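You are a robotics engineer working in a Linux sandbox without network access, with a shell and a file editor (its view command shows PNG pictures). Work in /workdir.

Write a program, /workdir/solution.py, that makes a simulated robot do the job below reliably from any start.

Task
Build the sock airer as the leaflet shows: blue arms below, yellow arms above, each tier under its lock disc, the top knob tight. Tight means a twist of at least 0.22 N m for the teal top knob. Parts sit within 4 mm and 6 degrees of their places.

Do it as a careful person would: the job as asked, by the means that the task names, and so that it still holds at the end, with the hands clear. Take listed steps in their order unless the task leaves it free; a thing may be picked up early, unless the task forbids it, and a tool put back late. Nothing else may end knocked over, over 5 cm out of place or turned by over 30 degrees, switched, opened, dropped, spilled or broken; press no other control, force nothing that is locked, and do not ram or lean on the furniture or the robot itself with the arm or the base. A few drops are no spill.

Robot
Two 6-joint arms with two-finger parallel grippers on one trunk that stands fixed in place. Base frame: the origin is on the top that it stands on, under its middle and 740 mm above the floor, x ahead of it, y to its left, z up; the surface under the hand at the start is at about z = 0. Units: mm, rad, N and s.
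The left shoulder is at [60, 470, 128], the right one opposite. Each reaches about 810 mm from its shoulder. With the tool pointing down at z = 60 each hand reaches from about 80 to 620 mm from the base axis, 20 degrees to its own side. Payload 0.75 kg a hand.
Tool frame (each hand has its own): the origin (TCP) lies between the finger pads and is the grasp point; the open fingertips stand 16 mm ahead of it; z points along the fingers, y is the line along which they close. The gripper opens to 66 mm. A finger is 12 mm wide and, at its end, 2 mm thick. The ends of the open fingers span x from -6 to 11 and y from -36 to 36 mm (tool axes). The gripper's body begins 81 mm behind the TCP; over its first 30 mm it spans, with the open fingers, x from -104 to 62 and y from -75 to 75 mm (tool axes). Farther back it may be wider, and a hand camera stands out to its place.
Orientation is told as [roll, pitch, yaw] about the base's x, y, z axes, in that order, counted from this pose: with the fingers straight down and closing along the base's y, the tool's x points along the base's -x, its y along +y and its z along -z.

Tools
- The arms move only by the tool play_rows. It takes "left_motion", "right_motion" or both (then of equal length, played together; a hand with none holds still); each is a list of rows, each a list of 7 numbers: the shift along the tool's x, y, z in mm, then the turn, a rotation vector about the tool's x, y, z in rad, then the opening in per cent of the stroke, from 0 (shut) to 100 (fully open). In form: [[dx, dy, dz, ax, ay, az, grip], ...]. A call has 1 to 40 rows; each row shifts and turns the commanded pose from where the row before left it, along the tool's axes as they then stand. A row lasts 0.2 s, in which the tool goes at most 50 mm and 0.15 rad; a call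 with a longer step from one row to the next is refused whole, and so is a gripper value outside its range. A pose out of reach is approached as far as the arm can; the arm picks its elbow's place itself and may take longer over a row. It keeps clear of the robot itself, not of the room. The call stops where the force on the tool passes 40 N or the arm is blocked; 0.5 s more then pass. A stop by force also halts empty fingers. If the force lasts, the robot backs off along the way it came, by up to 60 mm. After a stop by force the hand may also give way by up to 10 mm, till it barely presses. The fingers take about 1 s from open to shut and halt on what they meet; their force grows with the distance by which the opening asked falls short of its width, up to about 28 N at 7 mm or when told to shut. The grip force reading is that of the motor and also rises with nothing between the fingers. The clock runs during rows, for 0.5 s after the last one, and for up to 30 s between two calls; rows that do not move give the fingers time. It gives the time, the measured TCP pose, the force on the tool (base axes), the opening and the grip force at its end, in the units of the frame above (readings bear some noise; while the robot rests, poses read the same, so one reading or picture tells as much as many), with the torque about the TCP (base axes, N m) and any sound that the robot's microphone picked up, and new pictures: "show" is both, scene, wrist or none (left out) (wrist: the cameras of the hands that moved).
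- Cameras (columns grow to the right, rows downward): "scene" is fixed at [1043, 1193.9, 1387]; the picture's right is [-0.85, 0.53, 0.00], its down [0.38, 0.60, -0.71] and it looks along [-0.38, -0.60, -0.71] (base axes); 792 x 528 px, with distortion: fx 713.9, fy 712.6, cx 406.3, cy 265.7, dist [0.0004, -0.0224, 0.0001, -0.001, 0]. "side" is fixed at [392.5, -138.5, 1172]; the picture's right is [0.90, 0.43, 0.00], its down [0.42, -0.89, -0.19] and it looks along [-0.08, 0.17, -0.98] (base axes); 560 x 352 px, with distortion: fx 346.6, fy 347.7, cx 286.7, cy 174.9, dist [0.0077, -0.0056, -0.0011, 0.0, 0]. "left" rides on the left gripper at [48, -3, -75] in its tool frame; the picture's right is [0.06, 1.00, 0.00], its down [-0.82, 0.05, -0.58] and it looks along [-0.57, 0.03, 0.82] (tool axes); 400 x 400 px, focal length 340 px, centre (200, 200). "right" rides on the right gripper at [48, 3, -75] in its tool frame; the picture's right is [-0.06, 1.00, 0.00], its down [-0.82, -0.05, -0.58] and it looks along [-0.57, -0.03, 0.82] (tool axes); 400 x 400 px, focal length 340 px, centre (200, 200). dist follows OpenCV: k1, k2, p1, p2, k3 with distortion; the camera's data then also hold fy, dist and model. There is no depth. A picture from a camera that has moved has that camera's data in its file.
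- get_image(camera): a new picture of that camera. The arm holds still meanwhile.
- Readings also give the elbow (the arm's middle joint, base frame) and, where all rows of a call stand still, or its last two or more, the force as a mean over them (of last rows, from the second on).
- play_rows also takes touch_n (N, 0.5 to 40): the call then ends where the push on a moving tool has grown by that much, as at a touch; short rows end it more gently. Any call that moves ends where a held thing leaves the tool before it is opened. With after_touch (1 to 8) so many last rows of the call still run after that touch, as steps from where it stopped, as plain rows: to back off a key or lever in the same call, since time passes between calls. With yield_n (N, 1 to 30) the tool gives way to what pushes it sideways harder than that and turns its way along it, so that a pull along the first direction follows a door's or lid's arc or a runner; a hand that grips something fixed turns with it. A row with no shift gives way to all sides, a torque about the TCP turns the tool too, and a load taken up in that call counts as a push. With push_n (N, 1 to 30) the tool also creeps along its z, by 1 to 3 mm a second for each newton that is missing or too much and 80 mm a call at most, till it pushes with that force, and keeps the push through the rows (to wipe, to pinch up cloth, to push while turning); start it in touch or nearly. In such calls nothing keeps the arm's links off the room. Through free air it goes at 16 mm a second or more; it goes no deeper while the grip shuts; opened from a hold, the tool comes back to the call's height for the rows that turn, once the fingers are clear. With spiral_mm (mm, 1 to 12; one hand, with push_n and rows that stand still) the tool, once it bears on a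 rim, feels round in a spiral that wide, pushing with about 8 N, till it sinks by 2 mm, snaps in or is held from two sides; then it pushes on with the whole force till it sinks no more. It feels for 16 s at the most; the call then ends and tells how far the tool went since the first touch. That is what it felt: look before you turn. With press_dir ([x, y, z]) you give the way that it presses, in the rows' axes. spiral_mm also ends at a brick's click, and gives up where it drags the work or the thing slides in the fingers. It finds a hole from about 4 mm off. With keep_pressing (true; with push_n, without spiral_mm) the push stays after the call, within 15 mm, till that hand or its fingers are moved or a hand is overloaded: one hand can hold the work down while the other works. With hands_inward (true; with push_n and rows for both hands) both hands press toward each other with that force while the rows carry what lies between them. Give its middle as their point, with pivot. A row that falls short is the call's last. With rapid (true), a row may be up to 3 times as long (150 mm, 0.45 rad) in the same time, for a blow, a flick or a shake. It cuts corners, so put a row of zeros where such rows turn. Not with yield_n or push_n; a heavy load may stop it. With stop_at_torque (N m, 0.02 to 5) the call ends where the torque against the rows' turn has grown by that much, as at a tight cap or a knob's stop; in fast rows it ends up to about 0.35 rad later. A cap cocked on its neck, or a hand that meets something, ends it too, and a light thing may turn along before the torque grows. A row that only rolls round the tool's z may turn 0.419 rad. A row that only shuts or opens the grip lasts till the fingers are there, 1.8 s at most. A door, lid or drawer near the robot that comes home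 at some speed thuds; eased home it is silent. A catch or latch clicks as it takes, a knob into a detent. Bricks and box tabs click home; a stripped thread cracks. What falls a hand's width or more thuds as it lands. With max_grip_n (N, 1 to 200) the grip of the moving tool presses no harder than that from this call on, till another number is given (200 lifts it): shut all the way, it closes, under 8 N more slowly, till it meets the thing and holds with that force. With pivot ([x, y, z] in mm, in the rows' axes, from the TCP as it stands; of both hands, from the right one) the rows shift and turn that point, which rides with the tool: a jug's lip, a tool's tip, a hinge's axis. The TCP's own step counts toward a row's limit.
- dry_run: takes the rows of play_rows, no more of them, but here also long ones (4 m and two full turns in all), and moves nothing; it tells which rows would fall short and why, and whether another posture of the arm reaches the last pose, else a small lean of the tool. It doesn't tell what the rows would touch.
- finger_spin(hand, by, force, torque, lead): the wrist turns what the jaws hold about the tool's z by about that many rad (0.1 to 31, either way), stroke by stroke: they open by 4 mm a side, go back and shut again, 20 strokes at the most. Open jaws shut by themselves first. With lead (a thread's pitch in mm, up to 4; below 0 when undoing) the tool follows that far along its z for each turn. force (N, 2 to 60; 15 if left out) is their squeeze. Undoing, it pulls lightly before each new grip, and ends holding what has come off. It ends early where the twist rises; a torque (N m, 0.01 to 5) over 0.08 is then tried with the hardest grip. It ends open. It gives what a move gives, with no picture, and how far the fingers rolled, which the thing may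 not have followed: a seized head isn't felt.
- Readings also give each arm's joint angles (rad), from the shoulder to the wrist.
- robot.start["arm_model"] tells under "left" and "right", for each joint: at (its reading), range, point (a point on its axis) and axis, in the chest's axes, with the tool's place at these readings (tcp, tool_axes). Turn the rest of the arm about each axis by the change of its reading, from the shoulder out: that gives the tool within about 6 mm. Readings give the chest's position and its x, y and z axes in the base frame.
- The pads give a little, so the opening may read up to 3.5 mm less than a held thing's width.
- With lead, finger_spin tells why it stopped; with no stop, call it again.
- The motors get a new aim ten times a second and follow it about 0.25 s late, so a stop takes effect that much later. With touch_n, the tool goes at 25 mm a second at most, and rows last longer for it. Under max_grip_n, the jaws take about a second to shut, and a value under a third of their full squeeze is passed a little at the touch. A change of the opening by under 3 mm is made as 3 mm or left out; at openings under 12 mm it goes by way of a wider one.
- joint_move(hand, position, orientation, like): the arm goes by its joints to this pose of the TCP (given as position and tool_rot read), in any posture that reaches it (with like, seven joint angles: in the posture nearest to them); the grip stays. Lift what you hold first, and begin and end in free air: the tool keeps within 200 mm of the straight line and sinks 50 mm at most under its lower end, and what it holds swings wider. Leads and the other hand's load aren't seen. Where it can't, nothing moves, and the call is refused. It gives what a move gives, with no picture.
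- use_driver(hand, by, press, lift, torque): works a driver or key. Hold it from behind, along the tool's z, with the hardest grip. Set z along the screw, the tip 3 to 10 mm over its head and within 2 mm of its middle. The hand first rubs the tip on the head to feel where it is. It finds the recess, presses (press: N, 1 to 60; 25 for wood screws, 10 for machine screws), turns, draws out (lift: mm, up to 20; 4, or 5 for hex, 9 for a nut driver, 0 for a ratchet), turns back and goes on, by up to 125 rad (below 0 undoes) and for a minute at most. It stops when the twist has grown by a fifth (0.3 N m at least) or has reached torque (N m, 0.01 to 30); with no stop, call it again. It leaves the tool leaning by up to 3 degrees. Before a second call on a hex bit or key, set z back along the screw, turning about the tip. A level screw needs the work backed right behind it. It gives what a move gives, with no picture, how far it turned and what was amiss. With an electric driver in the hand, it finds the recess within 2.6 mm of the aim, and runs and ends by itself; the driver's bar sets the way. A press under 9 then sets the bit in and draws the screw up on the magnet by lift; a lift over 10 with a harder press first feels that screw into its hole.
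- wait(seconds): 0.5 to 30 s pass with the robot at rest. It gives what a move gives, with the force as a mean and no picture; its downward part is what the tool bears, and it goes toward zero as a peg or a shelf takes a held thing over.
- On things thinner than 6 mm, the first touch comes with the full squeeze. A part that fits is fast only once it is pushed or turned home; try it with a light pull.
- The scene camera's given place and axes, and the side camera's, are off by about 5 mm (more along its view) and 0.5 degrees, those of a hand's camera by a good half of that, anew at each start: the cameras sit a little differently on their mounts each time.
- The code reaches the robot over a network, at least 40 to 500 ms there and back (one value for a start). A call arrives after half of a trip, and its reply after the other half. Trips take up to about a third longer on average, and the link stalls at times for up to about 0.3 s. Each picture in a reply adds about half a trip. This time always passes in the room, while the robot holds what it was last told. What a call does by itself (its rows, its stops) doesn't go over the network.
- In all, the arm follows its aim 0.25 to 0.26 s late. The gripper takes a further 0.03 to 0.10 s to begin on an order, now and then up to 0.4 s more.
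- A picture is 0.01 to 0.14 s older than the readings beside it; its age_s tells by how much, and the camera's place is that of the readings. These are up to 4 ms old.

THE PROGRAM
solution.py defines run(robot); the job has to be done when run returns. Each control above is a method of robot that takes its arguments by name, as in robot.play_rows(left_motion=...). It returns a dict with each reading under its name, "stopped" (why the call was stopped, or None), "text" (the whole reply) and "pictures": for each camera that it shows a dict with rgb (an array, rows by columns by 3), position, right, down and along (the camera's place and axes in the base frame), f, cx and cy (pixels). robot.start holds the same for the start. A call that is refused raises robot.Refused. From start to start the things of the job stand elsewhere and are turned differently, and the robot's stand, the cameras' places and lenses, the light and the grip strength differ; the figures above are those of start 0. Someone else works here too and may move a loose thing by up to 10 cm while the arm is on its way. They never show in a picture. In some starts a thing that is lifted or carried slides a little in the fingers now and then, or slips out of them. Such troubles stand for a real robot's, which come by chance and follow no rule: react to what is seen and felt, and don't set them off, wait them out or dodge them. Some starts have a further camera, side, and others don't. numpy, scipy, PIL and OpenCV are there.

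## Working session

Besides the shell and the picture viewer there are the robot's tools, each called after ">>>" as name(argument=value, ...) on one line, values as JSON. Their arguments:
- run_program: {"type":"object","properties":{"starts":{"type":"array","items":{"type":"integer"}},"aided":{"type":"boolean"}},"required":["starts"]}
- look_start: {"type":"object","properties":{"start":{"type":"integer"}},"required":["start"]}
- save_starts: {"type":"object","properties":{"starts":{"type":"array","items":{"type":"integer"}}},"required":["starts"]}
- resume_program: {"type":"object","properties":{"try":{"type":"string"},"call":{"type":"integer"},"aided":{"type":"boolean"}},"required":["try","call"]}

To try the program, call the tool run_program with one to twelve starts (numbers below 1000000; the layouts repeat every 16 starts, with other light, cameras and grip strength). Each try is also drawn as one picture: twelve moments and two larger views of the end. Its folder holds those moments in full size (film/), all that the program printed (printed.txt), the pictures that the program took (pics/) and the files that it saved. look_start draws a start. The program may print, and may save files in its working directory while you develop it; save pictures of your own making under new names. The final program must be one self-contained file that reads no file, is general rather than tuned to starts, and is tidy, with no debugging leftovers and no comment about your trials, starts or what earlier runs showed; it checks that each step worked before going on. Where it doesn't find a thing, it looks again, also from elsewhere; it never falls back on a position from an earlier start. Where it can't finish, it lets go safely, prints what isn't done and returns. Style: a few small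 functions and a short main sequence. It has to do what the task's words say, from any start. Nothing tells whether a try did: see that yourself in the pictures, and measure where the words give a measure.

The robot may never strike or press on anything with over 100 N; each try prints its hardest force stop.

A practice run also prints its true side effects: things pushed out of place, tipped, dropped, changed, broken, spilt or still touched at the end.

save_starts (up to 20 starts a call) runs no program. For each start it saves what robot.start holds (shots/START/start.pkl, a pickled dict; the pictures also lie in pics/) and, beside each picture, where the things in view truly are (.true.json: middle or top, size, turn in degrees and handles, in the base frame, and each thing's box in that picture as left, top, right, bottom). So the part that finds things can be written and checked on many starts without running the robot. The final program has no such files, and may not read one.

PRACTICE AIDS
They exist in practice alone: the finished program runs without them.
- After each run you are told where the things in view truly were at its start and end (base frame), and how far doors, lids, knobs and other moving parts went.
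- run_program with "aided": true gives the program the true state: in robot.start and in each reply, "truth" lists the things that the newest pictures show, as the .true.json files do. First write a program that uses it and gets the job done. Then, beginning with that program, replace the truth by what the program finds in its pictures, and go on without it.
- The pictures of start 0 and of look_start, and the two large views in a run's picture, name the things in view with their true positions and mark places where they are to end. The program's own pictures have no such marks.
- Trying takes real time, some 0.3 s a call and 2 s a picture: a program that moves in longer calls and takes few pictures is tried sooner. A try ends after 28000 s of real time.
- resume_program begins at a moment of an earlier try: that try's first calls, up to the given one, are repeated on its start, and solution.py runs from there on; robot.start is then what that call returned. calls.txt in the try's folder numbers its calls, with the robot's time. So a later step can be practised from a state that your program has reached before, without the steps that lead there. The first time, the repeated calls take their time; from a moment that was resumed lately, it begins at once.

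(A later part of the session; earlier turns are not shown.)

```bash
cd /workdir && ls && ls src dev tmp runs && wc -l src/* dev/* && cat src/p1_math.py src/p2_shapes.py
```

```text
__pycache__
dev
pics
runs
shots
solution.py
src
start0
tmp
dev:
an4.py
an4b.py
build.sh
cal1.py
cal2.py
cal3.py
cal4.py
ck.sh
crop.py
dbg.py
ex1.py
ex10.py
ex11.py
ex2.py
ex3.py
ex4.py
ex5.py
ex6.py
ex7.py
ex8.py
ex9.py
exbase.py
exlib.py
kin.py
lib.py
mont.py
ns.sh
plot.py
replay.py
vis0.py

runs:
002_start13
003_start13
004_start13
005_start12
005_start3
005_start8
006_start3
006_start8
007_start13
008_start15
009_start0
009_start9
010_start0
010_start14
010_start15
010_start6
011_start1
011_start15
012_start1
012_start15
013_start1
013_start15
014_start15
015_start15
016_start15

src:
p1_math.py
p2_shapes.py
p3_world.py
p4_hand.py
p5_plan.py
p6_find.py
p7_skills.py

tmp:
a.png
a1.py
a2.py
all.txt
b.png
cal.pkl
ck0050.pkl
ck0076.pkl
ck0108.pkl
ck0143.pkl
ck0186.pkl
ck0220.pkl
log.pkl
m0.png
m1.png
m1.py
m2.png
m2.py
m3.png
notes.txt
s.py
site.py
v0000_left.jpg
v0000_right.jpg
v0006_left.jpg
v0009_left.jpg
v0012_left.jpg
v0014_left.jpg
v0016_left.jpg
v0019_left.jpg
v0022_right.jpg
v0025_right.jpg
v0028_right.jpg
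v0030_right.jpg
v0032_right.jpg
v0035_right.jpg
v0037_right.jpg
v0038_left.jpg
v0040_left.jpg
v0041_right.jpg
v0043_right.jpg
v0045_right.jpg
v0048_left.jpg
v0048_right.jpg
v0050_left.jpg
v0051_right.jpg
v0052_left.jpg
v0054_left.jpg
v0056_left.jpg
v0058_left.jpg
v0059_right.jpg
v0060_left.jpg
v0062_left.jpg
v0062_right.jpg
v0066_right.jpg
v0072_right.jpg
v0076_right.jpg
v0080_left.jpg
v0084_left.jpg
v0093_left.jpg
v0096_left.jpg
v0099_left.jpg
v0104_left.jpg
v0108_left.jpg
v0112_right.jpg
v0118_right.jpg
v0123_right.jpg
v0127_right.jpg
v0130_right.jpg
v0139_right.jpg
v0143_right.jpg
v0147_right.jpg
v0151_right.jpg
v0162_right.jpg
v0166_right.jpg
v0170_right.jpg
v0182_right.jpg
v0186_right.jpg
v0190_right.jpg
v0192_right.jpg
v0198_right.jpg
v0201_right.jpg
v0208_right.jpg
v0216_right.jpg
v0220_right.jpg
    93 src/p1_math.py
   117 src/p2_shapes.py
   247 src/p3_world.py
   190 src/p4_hand.py
   125 src/p5_plan.py
   165 src/p6_find.py
   188 src/p7_skills.py
    16 dev/an4.py
    26 dev/an4b.py
     5 dev/build.sh
    18 dev/cal1.py
    37 dev/cal2.py
    39 dev/cal3.py
    66 dev/cal4.py
     5 dev/ck.sh
    10 dev/crop.py
    82 dev/dbg.py
    35 dev/ex1.py
    24 dev/ex10.py
    25 dev/ex11.py
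    22 dev/ex2.py
    25 dev/ex3.py
    16 dev/ex4.py
    43 dev/ex5.py
    40 dev/ex6.py
    12 dev/ex7.py
    18 dev/ex8.py
    22 dev/ex9.py
    27 dev/exbase.py
    61 dev/exlib.py
    35 dev/kin.py
    49 dev/lib.py
    10 dev/mont.py
     1 dev/ns.sh
    19 dev/plot.py
     4 dev/replay.py
   145 dev/vis0.py
  2062 total
"""Builds the sock airer: foot, dish, long pole, hub, blue arms, disc, short pole, hub, yellow arms, disc, knob.

Units are mm and rad. A pose is a 4 x 4 matrix in the base frame.
"""
import itertools

import cv2
import numpy as np
from scipy.sparse.csgraph import dijkstra
from scipy.spatial.transform import Rotation

DEG = np.pi / 180
SIXTH = np.pi / 3
X, Y, Z = np.eye(3)
norm, inv = np.linalg.norm, np.linalg.inv


class Trouble(Exception):
    """A step did not work."""


# ---------------------------------------------------------------- geometry

def skew(v):
    return np.array([[0, -v[2], v[1]], [v[2], 0, -v[0]], [-v[1], v[0], 0]])


def unit(v):
    return v / (norm(v, axis=-1, keepdims=True) + 1e-12)


def wrap(angle, period=2 * np.pi):
    return (angle + period / 2) % period - period / 2


def pose(place=(0, 0, 0), turn=(0, 0, 0)):
    """The pose at a place, turned by a rotation vector or matrix."""
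    T, turn = np.eye(4), np.asarray(turn, float)
    T[:3, :3] = turn if turn.ndim == 2 else cv2.Rodrigues(turn)[0]
    T[:3, 3] = place
    return T


def turn_of(T):
    return Rotation.from_matrix(T[:3, :3]).as_rotvec()


def yaw_of(T):
    return np.arctan2(T[1, 0] - T[0, 1], T[0, 0] + T[1, 1])


def moved(T, shift=(0, 0, 0), turn=(0, 0, 0)):
    """T, turned about its own origin and shifted, both in base axes."""
    return pose(T[:3, 3] + shift, pose(turn=turn)[:3, :3] @ T[:3, :3])


def between(A, B, share):
    return moved(A, share * (B[:3, 3] - A[:3, 3]), share * turn_of(B @ inv(A)))


def gap(A, B):
    """Distance and angle between two poses."""
    return norm(A[:3, 3] - B[:3, 3]), norm(turn_of(B @ inv(A)))


def apply(T, points):
    return np.asarray(points) @ T[:3, :3].T + T[:3, 3]


def lever(offset):
    """Carries a small shift and turn over to a point at this offset."""
    return np.block([[np.eye(3), -skew(offset)], [np.zeros((3, 3)), np.eye(3)]])


def both(T):
    """Turns a small shift and turn from the axes of T into base axes."""
    return np.kron(np.eye(2), T[:3, :3])


def axes_pose(place, x, y, z):
    return pose(place, Rotation.from_matrix(np.array([x, y, z], float).T).as_matrix())


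def spin(axis, angles):
    """Rotation matrices about the y (1) or z (2) axis for an array of angles."""
    R = np.zeros(np.shape(angles) + (3, 3))
    i, j = (axis + 1) % 3, (axis + 2) % 3
    R[..., axis, axis] = 1
    R[..., i, i] = R[..., j, j] = np.cos(angles)
    R[..., j, i] = np.sin(angles)
    R[..., i, j] = -np.sin(angles)
    return R


# ---------------------------------------------------------------- shapes of the parts

def line(a, b, step=2.5):
    """Points along an edge, each with the edge's direction."""
    a, b = np.array(a, float), np.array(b, float)
    count = max(2, int(norm(b - a) / step))
    share = np.arange(1, count + 1)[:, None] / (count + 1)
    return np.c_[a + share * (b - a), np.tile(unit(b - a), (count, 1))]


def loop(corners, step=2.5):
    return np.vstack([line(corners[i - 1], corners[i], step) for i in range(len(corners))])


def ring(radius, z, count=48):
    a = np.arange(count) * 2 * np.pi / count
    return np.c_[radius * np.cos(a), radius * np.sin(a), np.full(count, z), -np.sin(a), np.cos(a), 0 * a]


def hexagon(flats, z):
    a = (np.arange(6) + 0.5) * SIXTH
    return np.c_[np.cos(a) * flats / 3 ** 0.5, np.sin(a) * flats / 3 ** 0.5, np.full(6, z)]


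def hex_bar(flats, z0, z1):
    return np.vstack([line(a, b, 5) for a, b in zip(hexagon(flats, z0), hexagon(flats, z1))])


class Solid:
    """An upright block, or a prism of some radius round an upright line. If drawn, its outline counts as an edge."""

    def __init__(self, low, high, radius=0.0, sides=4, drawn=False):
        self.middle, self.half = np.add(high, low) / 2, np.subtract(high, low) / 2
        self.radius, self.sides, self.drawn = radius, sides, drawn
        around = ring(1, 0, sides)[:, :3]
        normals = np.vstack([around, Z, -Z])
        inset = np.r_[np.full(sides, radius * (np.cos(np.pi / sides) if sides > 6 else 1)), 0, 0]
        self.faces = np.c_[normals, normals @ self.middle + abs(normals) @ self.half + inset]
        corners = ring(radius, 0, int(8 + radius / 2))[:, :3] if radius else self.half * [[1, 1, 0], [-1, 1, 0], [-1, -1, 0], [1, -1, 0]]
        rim = corners if radius else np.vstack([corners, loop(corners, 14)[:, :3]])
        self.skin = np.vstack([self.middle + rim + z * Z for z in np.linspace(-1, 1, 2 + int(self.half[2] / 12)) * self.half[2]])

    def distance(self, points):
        x, y, z = np.moveaxis(abs(points - self.middle) - self.half, -1, 0)
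        side = np.hypot(x.clip(0), y.clip(0)) + np.maximum(x, y).clip(None, 0) - self.radius
        return np.hypot(side.clip(0), z.clip(0)) + np.maximum(side, z).clip(None, 0)

    def hides(self, points, eye):
        room = self.faces[:, 3] - 0.15 - points @ self.faces[:, :3].T
        rate = (eye - points) @ self.faces[:, :3].T + 1e-9
        return np.where(rate < 0, room / rate, 0).max(1).clip(0) < np.where(rate > 0, room / rate, 1).min(1).clip(None, 1)

    def outline(self, eye):
        eye = eye - self.middle
        if self.radius:
            turns = np.arctan2(eye[1], eye[0]) + np.arccos(min(1, self.radius / norm(eye[:2]))) * np.array([1, -1])
            feet = self.middle + spin(2, turns) @ X * self.radius
            return [line(foot - self.half, foot + self.half, 4) for foot in feet]
        edges = []
        for (i, j), (a, b) in itertools.product(((0, 1), (0, 2), (1, 2)), itertools.product((1, -1), repeat=2)):
            if (a * eye[i] > self.half[i]) != (b * eye[j] > self.half[j]):
                corner, along = np.zeros(3), self.half * np.eye(3)[3 - i - j]
                corner[[i, j]] = a * self.half[i], b * self.half[j]
                edges.append(line(self.middle + corner - along, self.middle + corner + along, 1 + norm(along) / 25))
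        return edges


def drum(radius, z0, z1, drawn=False, sides=32, at=(0, 0)):
    return Solid((*at, z0), (*at, z1), radius, sides, drawn)


class Shape:
    """A part's sharp edges and solids, its colour, the turn after which it looks the same, and its width and height at the grip."""

    def __init__(self, edges, solids, colour=None, period=0.0, width=0.0, grip=0.0):
        self.edges, self.solids, self.colour, self.period, self.width, self.grip = edges, solids, colour, period, width, grip
        self.skin = np.vstack([solid.skin for solid in solids])
        self.top, self.size = self.skin[:, 2].max(), norm(self.skin[:, :2], axis=1).max()

    def outline(self, eye):
        """Its edges as seen from the eye."""
        return np.vstack(self.edges + [edge for solid in self.solids if solid.drawn for edge in solid.outline(eye)])

    def distance(self, points):
        return np.min([solid.distance(points) for solid in self.solids], 0)


def arm_shape(length, colour):
    """An arm, from the middle of its tab's root: the bar, the tab, and the row of pegs."""
    solids = [Solid((-5.5, -4.5, 0), (length - 5.5, 4.5, 10), drawn=True), Solid((-5.5, -3.7, -19.3), (5.5, 3.7, 1), drawn=True),
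              Solid((26, -3.5, -44), (length - 12, 3.5, -4))]
    return Shape([line((x, -4, 10), (x, 4, 10), 1) for x in (-5.3, length - 5.7)], solids, colour, 2 * np.pi, 9, 4.5)


def pole_shape(body, hexed, tip):
    solids = [drum(13, 0, body), drum(6.6, body, hexed - 2, sides=6), drum(4, hexed - 2, hexed + tip - 0.5, tip > 0)]
    end = ring(3.2, hexed + tip, 24) if tip else loop(hexagon(10.8, hexed), 1.0)
    return Shape([ring(13, body, 48), hex_bar(13.3, body, hexed - 3), end], solids, None, SIXTH, 13.3, hexed - 18)


SLOT = np.array([[12.9, -4.05, 24], [24.8, -4.05, 24], [24.8, 4.05, 24], [12.9, 4.05, 24]])
FOOT = Shape([ring(90, 18, 80), ring(14.2, 34, 30), hex_bar(13.3, 34, 56), loop(hexagon(10.8, 62), 0.9)],
             [drum(90, 0, 18), drum(15, 22, 33), drum(6.5, 30, 60, sides=6)], 'pale', SIXTH, 13.3, 45)
DISH = Shape([ring(99.3, 14, 100), ring(16.5, 30, 48)], [drum(100, 0, 13.5)], 'teal', 0, 41, 16)
LONG_POLE, SHORT_POLE = pole_shape(115, 189, 0), pole_shape(87, 131, 12)
HUB = Shape([ring(28.7, 24), loop(hexagon(14.2, 24)), np.vstack([loop(SLOT @ spin(2, k * SIXTH).T) for k in range(6)])],
            [drum(28.7, 0, 24, True)], 'pale', SIXTH, 57.4, 12)
DISC = Shape([ring(28.5, 10), ring(9.3, 10, 24)], [drum(29, 0, 9.5, True)], 'pale', 0, 58, 0)
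KNOB = Shape([ring(16, 18, 36)], [drum(16, 0, 18, True)], 'teal', 0, 32, 8)
BLUE_ARM, YELLOW_ARM = arm_shape(144, 'blue'), arm_shape(98, 'yellow')
FINGERTIP = Shape([line((-2, 0, 16.5), (8.2, 0, 16.5), 0.7), line((-2, 0, 16.5), (-16.1, 4.1, -20), 2), line((8.2, 1.5, 16.5), (11.2, 8.6, 1.5), 1)],
                  [drum(1, 0, 1)])
HOLDER = Shape([loop(np.array([[65, 35, 16], [-65, 35, 16], [-65, -35, 16], [65, -35, 16]]))], [Solid((-65, -35, 0), (65, 35, 16))], 'wood', np.pi)
ROOM = Shape([], [Solid((-900, -900, -50), (900, 900, 0)), drum(48, 0, 130), drum(22, 0, 900), Solid((-400, -330, 0), (-125, 330, 110)),
                  Solid((-400, -330, 0), (-175, 330, 220)), Solid((-400, -330, 0), (-220, 330, 330))]
             + [drum(radius, 0, top, at=(60, y)) for y in (470, -470) for radius, top in ((115, 25), (75, 170))])
```

```bash
cd /workdir && cat src/p3_world.py
```

```text
# ---------------------------------------------------------------- what is known of the world

class Belief:
    """One Gaussian over the errors of the arms and cameras and the poses of all things."""

    def __init__(self):
        self.mean, self.cov, self.things, self.fixtures = np.zeros(0), np.zeros((0, 0)), [], []

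    def add(self, spread):
        start = len(self.mean)
        self.mean, self.cov = np.pad(self.mean, (0, len(spread))), np.pad(self.cov, (0, len(spread)))
        index = np.arange(start, len(self.mean))
        self.forget(index, spread)
        return index

    def forget(self, index, spread):
        self.mean[index] = self.cov[index] = self.cov[:, index] = 0
        self.cov[index, index] = np.square(spread)

    def blur(self, index, spread, keep=1.0):
        self.mean[index] *= keep
        self.cov[index] *= keep
        self.cov[:, index] *= keep
        self.cov[index, index] += np.square(spread)

    def near(self, a, b, reach):
        """The things that, seen from above, come within reach of the line from a to b."""
        way = (b - a)[:2]
        places = np.array([thing.place()[:2] for thing in self.things]).reshape(-1, 2) - a[:2]
        far = norm(places - np.outer(np.clip(places @ way / (way @ way + 1e-9), 0, 1), way), axis=1)
        return [thing for thing, off in zip(self.things, far) if off < reach + thing.shape.size + 30]


class Fixture:
    """Something that only stands in the way."""

    def __init__(self, shape, T=np.eye(4)):
        self.shape, self.pose = shape, T.copy


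def clear_of(mask, pixels):
    """Which pixels lie in the picture and outside the mask."""
    ok = ((pixels > 2) & (pixels < np.array(mask.shape[::-1]) - 3)).all(-1)
    ok[ok] = ~mask[pixels[ok][:, 1].astype(int), pixels[ok][:, 0].astype(int)]
    return ok


def spread(mm, degrees):
    return np.r_[np.broadcast_to(mm, 3), np.broadcast_to(degrees, 3) * DEG]


class Thing:
    """A rigid thing that stands in the room or rides on a parent (a hand or another thing)."""

    def __init__(self, belief, name, shape, local, doubt, parent=None):
        self.belief, self.name, self.shape, self.parent, self.base = belief, name, shape, parent, local
        self.index = belief.add(doubt)

    def local(self):
        error = self.belief.mean[self.index]
        return self.base @ pose(error[:3], error[3:])

    def pose(self):
        return self.parent.pose() @ self.local() if self.parent else self.local()

    def place(self):
        return self.pose()[:3, 3]

    def slope(self):
        """How the belief's entries shift and turn this thing."""
        T, J = self.pose(), np.zeros((6, len(self.belief.mean)))
        if self.parent:
            J = lever(T[:3, 3] - self.parent.pose()[:3, 3]) @ self.parent.slope()
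        J[:, self.index] += both(T)
        return J

    def put(self, local, doubt, parent=None, about=np.eye(4)):
        self.base, self.parent = local, parent
        self.belief.forget(self.index, 0)
        self.loosen(doubt, about)

    def loosen(self, doubt, about=np.eye(4)):
        """Adds doubt, given in the axes of a pose in the thing's own frame."""
        shifts = lever(-about[:3, 3]) @ both(about) * doubt
        self.belief.cov[np.ix_(self.index, self.index)] += shifts @ shifts.T


class Camera(Thing):
    """A hand's camera."""

    def __init__(self, hand, picture):
        mount = inv(hand.aim) @ axes_pose(picture['position'], picture['right'], picture['down'], picture['along'])
        super().__init__(hand.belief, hand.side, None, mount, spread([2, 2, 3.2], 0.35), hand)
        self.focal, self.centre, self.size = picture['f'], np.array([picture['cx'], picture['cy']]) - 0.5, picture['rgb'].shape[:2]
        self.tints = []

    def project(self, points, eye):
        local = (points - eye[..., None, :3, 3]) @ eye[..., :3, :3]
        return local[..., :2] / np.maximum(local[..., 2:], 1) * self.focal + self.centre

    def cover(self, bodies):
        """The mask of convex bodies that are given by points in the tool's frame."""
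        mask = np.zeros(self.size, np.uint8)
        for points in bodies:
            cv2.fillConvexPoly(mask, cv2.convexHull(self.project(points, self.local()).clip(-9e3, 9e3).astype(np.int32)), 1)
        return cv2.dilate(mask, np.ones((11, 11))) > 0


class View:
    """A hand camera's picture, and the fitting of the things' edges to it."""

    def __init__(self, picture, camera, mask):
        self.camera, self.belief, self.rgb, self.mask = camera, camera.belief, picture['rgb'], mask
        self.image = cv2.GaussianBlur(self.rgb.astype(np.float32), (0, 0), 0.7)
        self.project = camera.project

    def sample(self, pixels, image=None):
        pixels = pixels.astype(np.float32)
        return cv2.remap(self.image if image is None else image, pixels[..., 0], pixels[..., 1], cv2.INTER_LINEAR,
                         borderMode=cv2.BORDER_REPLICATE)

    def outline(self, thing, T=None):
        """The thing's visible edge points: in its own frame, as pixels, and their normals in the picture."""
        eye, T = self.camera.pose(), thing.pose() if T is None else T
        edges = thing.shape.outline(apply(inv(T), eye[:3, 3]))
        edges = edges[clear_of(self.mask, self.project(apply(T, edges[:, :3]), eye))]
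        for other in self.belief.near(T[:3, 3], eye[:3, 3], thing.shape.size):
            back = inv(T if other is thing else other.pose())
            for solid in other.shape.solids:
                edges = edges[~solid.hides(apply(back @ T, edges[:, :3]), apply(back, eye[:3, 3]))]
        points = apply(T, edges[:, :3])
        pixels = self.project(points, eye)
        along = unit(self.project(points + 0.1 * edges[:, 3:] @ T[:3, :3].T, eye) - pixels)
        return edges[:, :3], pixels, np.c_[along[:, 1], -along[:, 0]]

    def edges(self, pixels, normals, reach):
        """How far along its normal each point lies from an edge in the picture, and how clear that edge is."""
        steps = np.arange(-reach - 1, reach + 1.01, 0.5)
        across = pixels[:, None] + steps[:, None] * normals[:, None]
        profile = sum(self.sample(across + side * normals[:, None, ::-1] * [-1, 1]) for side in (-1, 0, 1)) / 3
        slope, steps = norm(profile[:, 2:] - profile[:, :-2], axis=2), steps[2:-2]
        before, middle, after = slope[:, :-2], slope[:, 1:-1], slope[:, 2:]
        score = ((middle >= before) & (middle > after)) * np.sqrt(middle) * np.exp(-0.5 * (steps / reach) ** 2)
        best = np.arange(len(pixels)), score.argmax(1)
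        bend = np.minimum(before[best] - 2 * middle[best] + after[best], -1e-6)
        offset = steps[best[1]] + 0.25 * np.clip((before[best] - after[best]) / bend, -1, 1)
        return offset, np.clip((middle[best] - 3) / 8, 0, 1) * (score[best] > 0)

    def match(self, thing):
        """The share of the thing's visible edge points that lie on edges of the picture, and their number."""
        local, pixels, normals = self.outline(thing)
        if len(pixels) < 8:
            return 0.0, len(pixels)
        offset, clear = self.edges(pixels, normals, 3)
        scale = self.camera.focal / norm(apply(thing.pose(), local) - self.camera.place(), axis=1)
        return np.mean((abs(offset) < 0.6 + 0.3 * scale) * clear), len(pixels)

    def evidence(self, thing, local, targets, normals, clear, width):
        """Normal equations that pull a thing's edge points onto their targets."""
        eye, T = self.camera.pose(), thing.pose()
        points = apply(T, local)
        pixels = self.project(points, eye)
        miss = ((targets - pixels) * normals).sum(1)
        rate = np.stack([((self.project(points + 0.01 * axis, eye) - pixels) * normals).sum(1) * 100 for axis in (X, Y, Z)], 1)
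        swell = np.sign(((pixels - pixels.mean(0)) * normals).sum(1)) * (0.2 + 0.2 * norm(rate, axis=1))
        rate = np.c_[rate, np.cross(points - points.mean(0), rate), swell]
        weight = clear / (1 + (miss / width) ** 2) ** 2 / 0.7 ** 2
        firm, pull = rate.T @ (rate * weight[:, None]), rate.T @ (weight * miss)
        soften = inv(np.eye(7) + firm * np.r_[spread(0.15, 0.2), 1] ** 2)[:6]
        J = lever(points.mean(0) - T[:3, 3]) @ thing.slope() - lever(points.mean(0) - eye[:3, 3]) @ self.camera.slope()
        return J.T @ soften @ firm[:, :6] @ J, J.T @ soften @ pull

    def fit(self, things, prior, reaches, first=()):
        """Moves the belief's mean to where the things fit the picture; returns the information gained."""
        belief, firm = self.belief, np.zeros_like(self.belief.cov)
        for reach in reaches:
            pairs, first = list(first), ()
            for thing in things if not pairs else ():
                local, pixels, normals = self.outline(thing)
                if len(local) >= 8:
                    offset, clear = self.edges(pixels, normals, reach)
                    pairs.append((thing, local, pixels + offset[:, None] * normals, normals, clear, 0.35 * reach))
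            for _ in range(2 if pairs else 0):
                firm, pull = (sum(part) for part in zip(*[self.evidence(*pair) for pair in pairs]))
                pull = pull + firm @ (belief.mean - prior)
                belief.mean = prior + belief.cov @ np.linalg.solve(np.eye(len(prior)) + firm @ belief.cov, pull)
        return firm

    def doubt(self, thing):
        """How unsure the thing's place in the picture is (pixels), and its turn about its own axis (rad)."""
        eye, T = self.camera.pose(), thing.pose()
        J = thing.slope() - lever(T[:3, 3] - eye[:3, 3]) @ self.camera.slope()
        cov = J @ self.belief.cov @ J.T
        middle = T[:3, :3] @ thing.shape.outline(apply(inv(T), eye[:3, 3]))[:, :3].mean(0)
        across = eye[:3, :2].T @ lever(middle)[:3]
        far = norm(T[:3, 3] + middle - eye[:3, 3])
        return np.sqrt(np.linalg.eigvalsh(across @ cov @ across.T)[-1]) * self.camera.focal / far, np.sqrt(T[:3, 2] @ cov[3:, 3:] @ T[:3, 2])

    def guesses(self, thing, within, count=3):
        """The best places for the thing within its doubt, each as edge points with their targets."""
        pixels_off, turn_off = self.doubt(thing)
        span, turn_span = min(3 * pixels_off, within), min(2.5 * turn_off, SIXTH / 2) * (thing.shape.period > 0)
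        step = max(1.5, span / 20)
        blurred = cv2.GaussianBlur(self.image, (0, 0), 0.6 * step)
        slopes = [cv2.Sobel(blurred, -1, *d) * (step / 12) * ~self.mask[..., None] for d in ((1, 0), (0, 1))]
        grid = np.arange(-(span // step), span // step + 1) * step
        shifts, found = np.stack(np.meshgrid(grid, grid), -1).reshape(-1, 2), []
        for angle in np.arange(-(turn_span // (5 * DEG)), turn_span // (5 * DEG) + 1) * 5 * DEG:
            local, pixels, normals = (a[::1 + len(a) // 200] for a in self.outline(thing, thing.pose() @ pose(turn=angle * Z)))
            if len(local) < 8:
                continue
            gx, gy = (self.sample(pixels + shifts[:, None], slope) for slope in slopes)
            on, off = gx * normals[:, :1] + gy * normals[:, 1:], gx * normals[:, 1:] - gy * normals[:, :1]
            score = (norm(on, axis=2).clip(0, 8) - norm(off, axis=2).clip(0, 8)).mean(1)
            score *= np.exp(-0.02 * (norm(shifts, axis=1) / pixels_off) ** 2)
            found += [(score[i], np.r_[shifts[i] / step, angle / (4 * DEG)], local, pixels + shifts[i], normals) for i in np.argsort(-score)[:12]]
        kept = []
        for guess in sorted(found, key=lambda g: -g[0]):
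            if len(kept) < count and all(norm(guess[1] - other[1]) > 2.5 for other in kept):
                kept.append(guess)
        return [(thing, local, targets, normals, np.ones(len(local)), 1e3) for _, _, local, targets, normals in kept]

    def see(self, things, least=0.45, within=60):
        """Updates the belief with each of the things that the picture shows; returns those."""
        belief, seen = self.belief, []
        for thing in things:
            thing.score = 0, 0
            if len(self.outline(thing)[0]) < 20:
                continue
            prior, tries = belief.mean.copy(), []
            for guess in [()] + [[g] for g in self.guesses(thing, within)]:
                belief.mean = prior.copy()
                firm = self.fit([thing], prior, (3, 4, 3, 2, 2), guess)
                change = belief.mean - prior
                surprise = change @ np.linalg.solve(belief.cov + 1e-12 * np.eye(len(prior)), change)
                share, count = self.match(thing)
                tries.append((share - 0.003 * surprise, count, belief.mean, firm))
            score, count, mean, firm = max(tries, key=lambda t: t[0] * min(1, t[1] / 30))
            belief.mean = prior
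            thing.score = score, count
            if score >= least and count >= 20:
                cov = np.linalg.solve(np.eye(len(prior)) + belief.cov @ firm, belief.cov)
                belief.mean, belief.cov = mean, (cov + cov.T) / 2
                seen.append(thing)
        return seen
```

```bash
cd /workdir && cat src/p4_hand.py src/p5_plan.py
```

```text
# ---------------------------------------------------------------- the arms

DOWN = np.diag([-1.0, 1.0, -1.0])
FINGER = np.array([[x, y, z] for xs, ys, z in (((-2, 8.2), (0, 1.5), 16.5), ((-20, 17.5), (5, 24), -30), ((-30, 23), (8, 37), -58))
                   for x in xs for y in ys], float)
JOINT_WEIGHT = np.array([450, 450, 330, 150, 200, 100])
SLACK = spread(0.9, 0.2)
ARM_DOUBT = np.r_[np.array([1.5, 0.6, 0.6, 2, 2, 3.5]) * DEG, spread(4, 0.4), 1.5, 1.5, 1.5, 0.3 * DEG, SLACK]


class Linkage:
    """The arm's joints: waist, shoulder, elbow, forearm roll, wrist pitch, wrist roll."""

    def __init__(self, start, side):
        model = start['arm_model'][side]
        point = np.array(model['point'])
        self.shoulder = point[1] + start['chest position']
        self.upper, self.fore, self.tool = norm(point[3] - point[1]), norm(point[5] - point[3]), norm(model['tcp'] - point[5])
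        outward = np.cross(model['axis'][1], Z)
        self.crook = np.arctan2((point[3] - point[1]) @ outward, (point[3] - point[1]) @ Z) - model['at'][1]
        self.low, self.high = np.array(model['range'])[[0, 1, 3, 4, 5, 6]].T

    def chain(self, q):
        """Elbow, wrist, the tool's pose and the six joint axes, for one or many postures."""
        q = np.asarray(q, float)
        waist = spin(2, q[..., 0])
        fore = waist @ spin(1, q[..., 1] + q[..., 2])
        rolled = fore @ spin(2, q[..., 3])
        R = rolled @ spin(1, q[..., 4]) @ spin(2, q[..., 5])
        elbow = self.shoulder + self.upper * (waist @ spin(1, q[..., 1] + self.crook))[..., 2]
        wrist = elbow + self.fore * fore[..., 2]
        T = np.zeros(q.shape[:-1] + (4, 4))
        T[..., :3, :3], T[..., :3, 3], T[..., 3, 3] = R, wrist + self.tool * R[..., 2], 1
        return elbow, wrist, T, np.stack([waist[..., 2], waist[..., 1], waist[..., 1], fore[..., 2], rolled[..., 1], R[..., 2]], -1)

    def forward(self, q):
        return self.chain(q)[2]

    def jacobian(self, q):
        elbow, wrist, T, axes = self.chain(q)
        return np.vstack([np.cross(axes.T, T[:3, 3] - [self.shoulder, self.shoulder, elbow, wrist, wrist, wrist]).T, axes])

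    def inverse(self, T):
        """The elbow-up posture for one or many poses; the arm is stretched out where it falls short."""
        to = T[..., :3, 3] - self.tool * T[..., :3, 2] - self.shoulder
        far = norm(to, axis=-1)
        bend = np.arccos(np.clip((far ** 2 - self.upper ** 2 - self.fore ** 2) / (2 * self.upper * self.fore), -1, 1))
        lean = np.arctan2(norm(to[..., :2], axis=-1), to[..., 2]) - np.arctan2(self.fore * np.sin(bend), self.upper + self.fore * np.cos(bend))
        waist = np.arctan2(to[..., 1], to[..., 0])
        W = spin(1, -lean - bend) @ spin(2, -waist) @ T[..., :3, :3]
        return np.stack([waist, lean - self.crook, bend + self.crook, np.arctan2(W[..., 1, 2], W[..., 0, 2]),
                         np.arccos(W[..., 2, 2].clip(-1, 1)), np.arctan2(W[..., 2, 1], -W[..., 2, 0])], -1)

    def margin(self, q):
        """How far (rad) postures stay from the joints' ends and from a straight elbow or wrist."""
        low = np.maximum(self.low, [-9, -9, self.crook + 0.2, -9, 0.15, -9])
        return np.minimum(q - low, self.high - q).min(-1)


class Hand:
    """One arm with its gripper and camera. Poses are true ones: the arm's own errors are learnt and allowed for."""

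    def __init__(self, robot, belief, side):
        self.robot, self.belief, self.side = robot, belief, side
        self.links, self.index = Linkage(robot.start, side), belief.add(ARM_DOUBT)
        self.motors, self.held, self.other, self.parked, self.stick = None, None, None, False, np.zeros((2, 6))
        self.read(robot.start)
        self.aim, self.opening = self.links.forward(self.motors), self.width
        self.camera = Camera(self, robot.start['pictures'][side])

    def read(self, reply):
        T = pose(reply[self.side + '_position'], Rotation.from_euler('xyz', reply[self.side + '_tool_rot']).as_matrix() @ DOWN)
        motors = self.links.inverse(T)
        if self.motors is not None:
            keep = np.exp(-norm((motors - self.motors) * [3, 3, 3, 1.5, 1.5, 0.7]))
            self.stick *= keep ** 0.3
            self.belief.blur(self.index[-6:], SLACK * np.sqrt(1 - keep ** 2), keep)
        self.motors, self.width, self.reply = motors, reply[self.side + '_grip_width'], reply
        self.force, self.torque = np.array(reply[self.side + '_force']), np.array(reply[self.side + '_ft_torque'])

    def flex(self, q):
        """How the errors of the mount and the links, and the slack, shift and turn the tool."""
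        elbow, wrist, T, axes = self.links.chain(q)
        out = T[:3, 3] - self.links.shoulder
        lengths = np.pad(np.c_[unit(elbow - self.links.shoulder), unit(wrist - elbow), axes[:, 1]], ((0, 3), (0, 0)))
        sag = lever(out)[:, 3:] @ axes[:, 1] * (norm((wrist - self.links.shoulder)[:2]) - 400) / 200
        return np.c_[lever(out), lengths, sag, np.eye(6)]

    def pose(self):
        errors = self.belief.mean[self.index]
        if getattr(self, 'known', (None,))[0] != (errors.tobytes(), self.motors.tobytes()):
            q = self.motors + errors[:6]
            flex = self.flex(q) @ errors[6:]
            self.known = (errors.tobytes(), self.motors.tobytes()), moved(self.links.forward(q), flex[:3], flex[3:])
        return self.known[1].copy()

    def slope(self):
        q, J = self.motors + self.belief.mean[self.index[:6]], np.zeros((6, len(self.belief.mean)))
        J[:, self.index] = np.c_[self.links.jacobian(q), self.flex(q)]
        return J

    def motors_for(self, T):
        errors = self.belief.mean[self.index]
        flex = self.flex(self.links.inverse(T)) @ errors[6:]
        return self.links.inverse(moved(T, -flex[:3], -flex[3:])) - errors[:6]

    def lag(self, q):
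        """How far each joint stays off its aim when it has last moved up (row 0) or down (row 1)."""
        out = norm((self.links.chain(q)[1] - self.links.shoulder)[:2])
        return np.array([[-2.5, 4, 2, -4, -4, -4], [3.5, 6 + 0.052 * out, 18, 2, 4, 4]]) / 1000 + self.stick

    def rows(self, aims):
        """Rows that take the commanded pose through these aims."""
        rows = []
        for aim in aims:
            start = self.aim
            far, angle = gap(start, aim)
            count = int(max(far / 48, angle / 0.145)) + 1
            for k in range(count):
                last, self.aim = self.aim, between(start, aim, (k + 1) / count)
                step = inv(last) @ self.aim
                rows.append([float(v) for v in (*step[:3, 3], *turn_of(step), np.clip(self.opening / 0.66, 0, 100))])
        return rows

    def play(self, aims, **options):
        """Plays the aims; returns why the robot stopped, if it did."""
        rows = self.rows(aims)
        for k in range(0, len(rows), 40):
            self.read(self.robot.play_rows(**{self.side + '_motion': rows[k:k + 40]}, **options))
            if self.reply['stopped'] or 'out of reach' in self.reply['text']:
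                self.aim = self.links.forward(self.motors)
                return self.reply['stopped'] or 'out of reach'
        return None

    def follow(self, path, learn=0.0, **options):
        """Takes the tool through these poses, aiming each joint beyond its friction; one that need not move is left alone."""
        postures = np.array([self.motors] + [self.motors_for(T) for T in path])
        idle = abs(postures - self.motors).max(0) * JOINT_WEIGHT < 0.35
        aims, way, rest = [], np.sign(postures[-1] - postures[0]), self.links.inverse(self.aim)
        for last, q in zip(postures, postures[1:]):
            way = np.where(abs(q - last) > 3e-4, np.sign(q - last), way)
            aims.append(np.where(idle, rest, q - np.where(way > 0, *self.lag(q))))
        stopped = self.play(self.links.forward(aims), **options)
        if not stopped:
            self.stick += learn * np.clip(self.motors - q, -0.008, 0.008) * np.array([way > 0, way < 0]) * ~idle
        return stopped

    def glide(self, T, step=25, learn=0.0, **options):
        """Goes straight to a pose, slowing down on the way."""
        start = self.pose()
        far, angle = gap(start, T)
        count = int(1.5 * max(far / step, angle / 0.1)) + 3
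        return self.follow([between(start, T, share) for share in np.sin(np.linspace(0, np.pi / 2, count + 1)[1:])], learn, **options)

    def miss(self, T, point=(0, 0, 0)):
        """How far a point of the tool's frame is from where it would be with the tool at T."""
        return apply(self.pose(), point) - apply(T, point)

    def reach(self, T, within=1.0, step=25, point=(0, 0, 0), height=0.3):
        """Goes straight to a pose in free air and corrects until the point is there; its height counts for less."""
        for _ in range(5):
            if self.glide(T, step, 0.4) not in (None, 'out of reach'):
                raise Trouble('the %s hand met something' % self.side)
            if norm(self.miss(T, point) * [1, 1, height]) < within and gap(self.pose(), T)[1] < DEG:
                return

    def jump(self, T):
        """A move by the joints in free air, after which the commanded pose is known again."""
        aim = self.links.forward(self.motors_for(T))
        angles = Rotation.from_matrix(aim[:3, :3] @ DOWN).as_euler('xyz')
        self.read(self.robot.joint_move(hand=self.side, position=aim[:3, 3].tolist(), orientation=angles.tolist()))
        self.aim = aim

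    def grip(self, opening, **options):
        self.opening = opening
        self.play([self.aim] * 2, **options)

    def fingers(self):
        """Each finger's corners in the tool's frame."""
        return [(FINGER + self.width / 2 * Y) * [1, side, 1] for side in (1, -1)]

    def look(self):
        """A picture; the fingertips in it tell how the camera sits, till that is known."""
        view = View(self.robot.get_image(camera=self.side)['pictures'][self.side], self.camera, np.zeros(self.camera.size, bool))
        if self.belief.cov[self.camera.index, self.camera.index].max() > 0.7 and not self.held:
            view.see([Thing(self.belief, 'finger', FINGERTIP, np.diag([1, side, 1, 1]) @ pose(self.width / 2 * Y), spread(0.15, 0.1), self)
                      for side in (1, -1)], 0.75)
        view.mask = self.camera.cover(self.fingers())
        return view

# ---------------------------------------------------------------- finding room to move

FINGER_BALLS = np.array([[2.5, 1, 13, 3], [8.5, 1, 13, 3], [1, 4, 3, 5], [9, 4, 3, 5], [-2, 8, -10, 7], [11, 8, -10, 7],
                         [-6, 14, -27, 11], [12, 14, -27, 11], [-10, 19, -50, 15], [20, 19, -50, 15]], float)
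BODY_BALLS = np.array([[x, y, -95, 23] for x in (-14, 12) for y in (-56, -28, 0, 28, 56)]
                      + [[44, 0, -90, 20], [-50, 0, -118, 20], [-86, 0, -114, 33], [0, 0, -140, 48], [0, 0, -195, 45]], float)
CHANCE = np.random.default_rng(0)


def tool_turn(yaw, lean):
    """The tool pointing down with its x along this yaw, and its body leaning away from its x."""
    return spin(2, yaw + np.pi) @ spin(1, lean) @ DOWN


def clearance(hand, postures, opening, skip=(), load=True):
    """How far the arm, its gripper and what it holds stay from everything else, for each posture."""
    elbow, wrist, T, _ = hand.links.chain(postures)
    balls = np.vstack([(FINGER_BALLS + [0, opening / 2, 0, 0]) * [1, side, 1, 1] for side in (1, -1)] + [BODY_BALLS])
    if hand.held and load:
        balls = np.vstack([balls, np.pad(apply(hand.held.local(), hand.held.shape.skin), ((0, 0), (0, 1)))])
    forearm = np.moveaxis(np.linspace(elbow, wrist, 6)[:-1], 0, 1)
    points = np.concatenate([balls[:, :3] @ T[:, :3, :3].swapaxes(1, 2) + T[:, None, :3, 3], forearm], 1)
    radii = np.broadcast_to(np.r_[balls[:, 3], np.full(5, 42)], points.shape[:2])
    room = np.full(points.shape[:2], 40.0)
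    for thing in hand.belief.things + hand.belief.fixtures:
        if thing is not hand.held and thing not in skip:
            local, skin = apply(inv(thing.pose()), points), thing.shape.skin
            close = (np.maximum(local - skin.max(0), skin.min(0) - local).max(-1) < radii + 40)
            room[close] = np.minimum(room[close], thing.shape.distance(local[close]) - radii[close])
    return room.min(1)


def between_postures(a, b, step):
    return np.linspace(a, b, 2 + int(norm((b - a) * JOINT_WEIGHT) / step))


def route(hand, goal, wanted=22):
    """Postures that lead to the goal in straight joint moves, well clear of everything, or None."""
    links = hand.links
    ends = np.array([links.inverse(hand.pose()), goal])
    opening = max(hand.width, hand.opening)
    tight = clearance(hand, ends, opening)

    def free(postures):
        away = norm((postures[:, None] - ends) * JOINT_WEIGHT, axis=2)
        return clearance(hand, postures, opening) > np.minimum(wanted, (tight + 0.12 * away).min(1)) - 2

    if free(between_postures(*ends, 20)).all():
        return ends[1:]
    for count in (150, 600):
        share = CHANCE.uniform(-0.4, 1.4, (count, 1)).clip(0, 1)
        shake = CHANCE.normal(size=(count, 6)) * [0.25, 0.3, 0.3, 0.2, 0.25, 0.5] * CHANCE.uniform(0.15, 1.2, (count, 1))
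        shake[:, 4] -= shake[:, 1] + shake[:, 2]
        vias = ends[0] + share * (ends[1] - ends[0]) + shake
        vias = vias[(links.margin(vias) > 0.05) & (links.forward(vias)[:, 2, 2] < -0.4)]
        nodes = np.vstack([ends, vias[free(vias)]])
        cost, sound = norm((nodes[:, None] - nodes) * JOINT_WEIGHT, axis=2) + 80, set()
        for _ in range(count * 2):
            _, before = dijkstra(cost, indices=1, return_predecessors=True)
            path = [0]
            while path[-1] > 1 or path == [0]:
                path.append(before[path[-1]])
            if path[-1] < 0:
                break
            for a, b in zip(path, path[1:]):
                if (a, b) not in sound and not free(between_postures(nodes[a], nodes[b], 20)).all():
                    cost[a, b] = cost[b, a] = np.inf
                    break
                sound.add((a, b))
            else:
                return nodes[path[1:]]
    return None


def travel(hand, T):
    """Takes the tool to a pose through free air."""
    if not hand.other.parked:
        park(hand.other)
    hand.parked = False
    vias = route(hand, hand.links.inverse(T))
    if vias is None:
        raise Trouble('no free way for the %s hand' % hand.side)
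    for via in vias:
        start = hand.links.inverse(hand.pose())
        count = 2 + int(max(norm((via - start) * JOINT_WEIGHT) / 40, abs(via - start).max() / 0.1))
        share = (1 - np.cos(np.linspace(0, np.pi, count + 1)[1:, None])) / 2
        if hand.follow(hand.links.forward(start + share * (via - start))) not in (None, 'out of reach'):
            raise Trouble('the %s hand met something' % hand.side)


def park(hand):
    hand.other.parked, was = True, hand.other.parked
    travel(hand, pose(hand.links.shoulder + [250, 0, 170], DOWN))
    hand.parked, hand.other.parked = True, was


def strain(hand, poses, opening, least, **options):
    """A cost for standing at each pose: it grows near the arm's limits and near things, and is infinite beyond them."""
    postures = hand.links.inverse(poses)
    margin = hand.links.margin(postures)
    cost, ok = np.full(len(poses), np.inf), margin > 0.03
    if ok.any():
        room = clearance(hand, postures[ok], opening, **options)
        cost[ok] = np.where(room > least, 2 * np.exp(-margin[ok] / 0.12) + np.exp(-(room - least) / 5), np.inf)
    return cost


def look_at(hand, point, far, slant=0.0, heading=None):
    """A picture of a point from this far and about this slant from above, the camera on the side of the heading."""
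    yaw, lean = (a.ravel() for a in np.meshgrid(np.arange(24) * 15 * DEG, np.arange(-30, 50, 7.5) * DEG))
    poses, mount = np.tile(np.eye(4), (len(yaw), 1, 1)), hand.camera.local()
    poses[:, :3, :3] = tool_turn(yaw, lean)
    sight = mount[:3, :3] @ unit(np.array([0, -0.12, 1]))
    poses[:, :3, 3] = point - poses[:, :3, :3] @ (mount[:3, 3] + far * sight)
    hand.opening = 0 if hand.held else 66
    cost = strain(hand, poses, 66, 25) + 4 * abs(np.arccos(-(poses[:, :3, :3] @ sight)[:, 2]) - slant)
    if heading is None:
        cost += norm((hand.links.inverse(poses) - hand.motors) * JOINT_WEIGHT, axis=1) / 400
    else:
        cost += abs(wrap(yaw - heading))
    if np.isinf(cost.min()):
        raise Trouble('no place to look from')
    travel(hand, poses[cost.argmin()])
    return hand.look()
```

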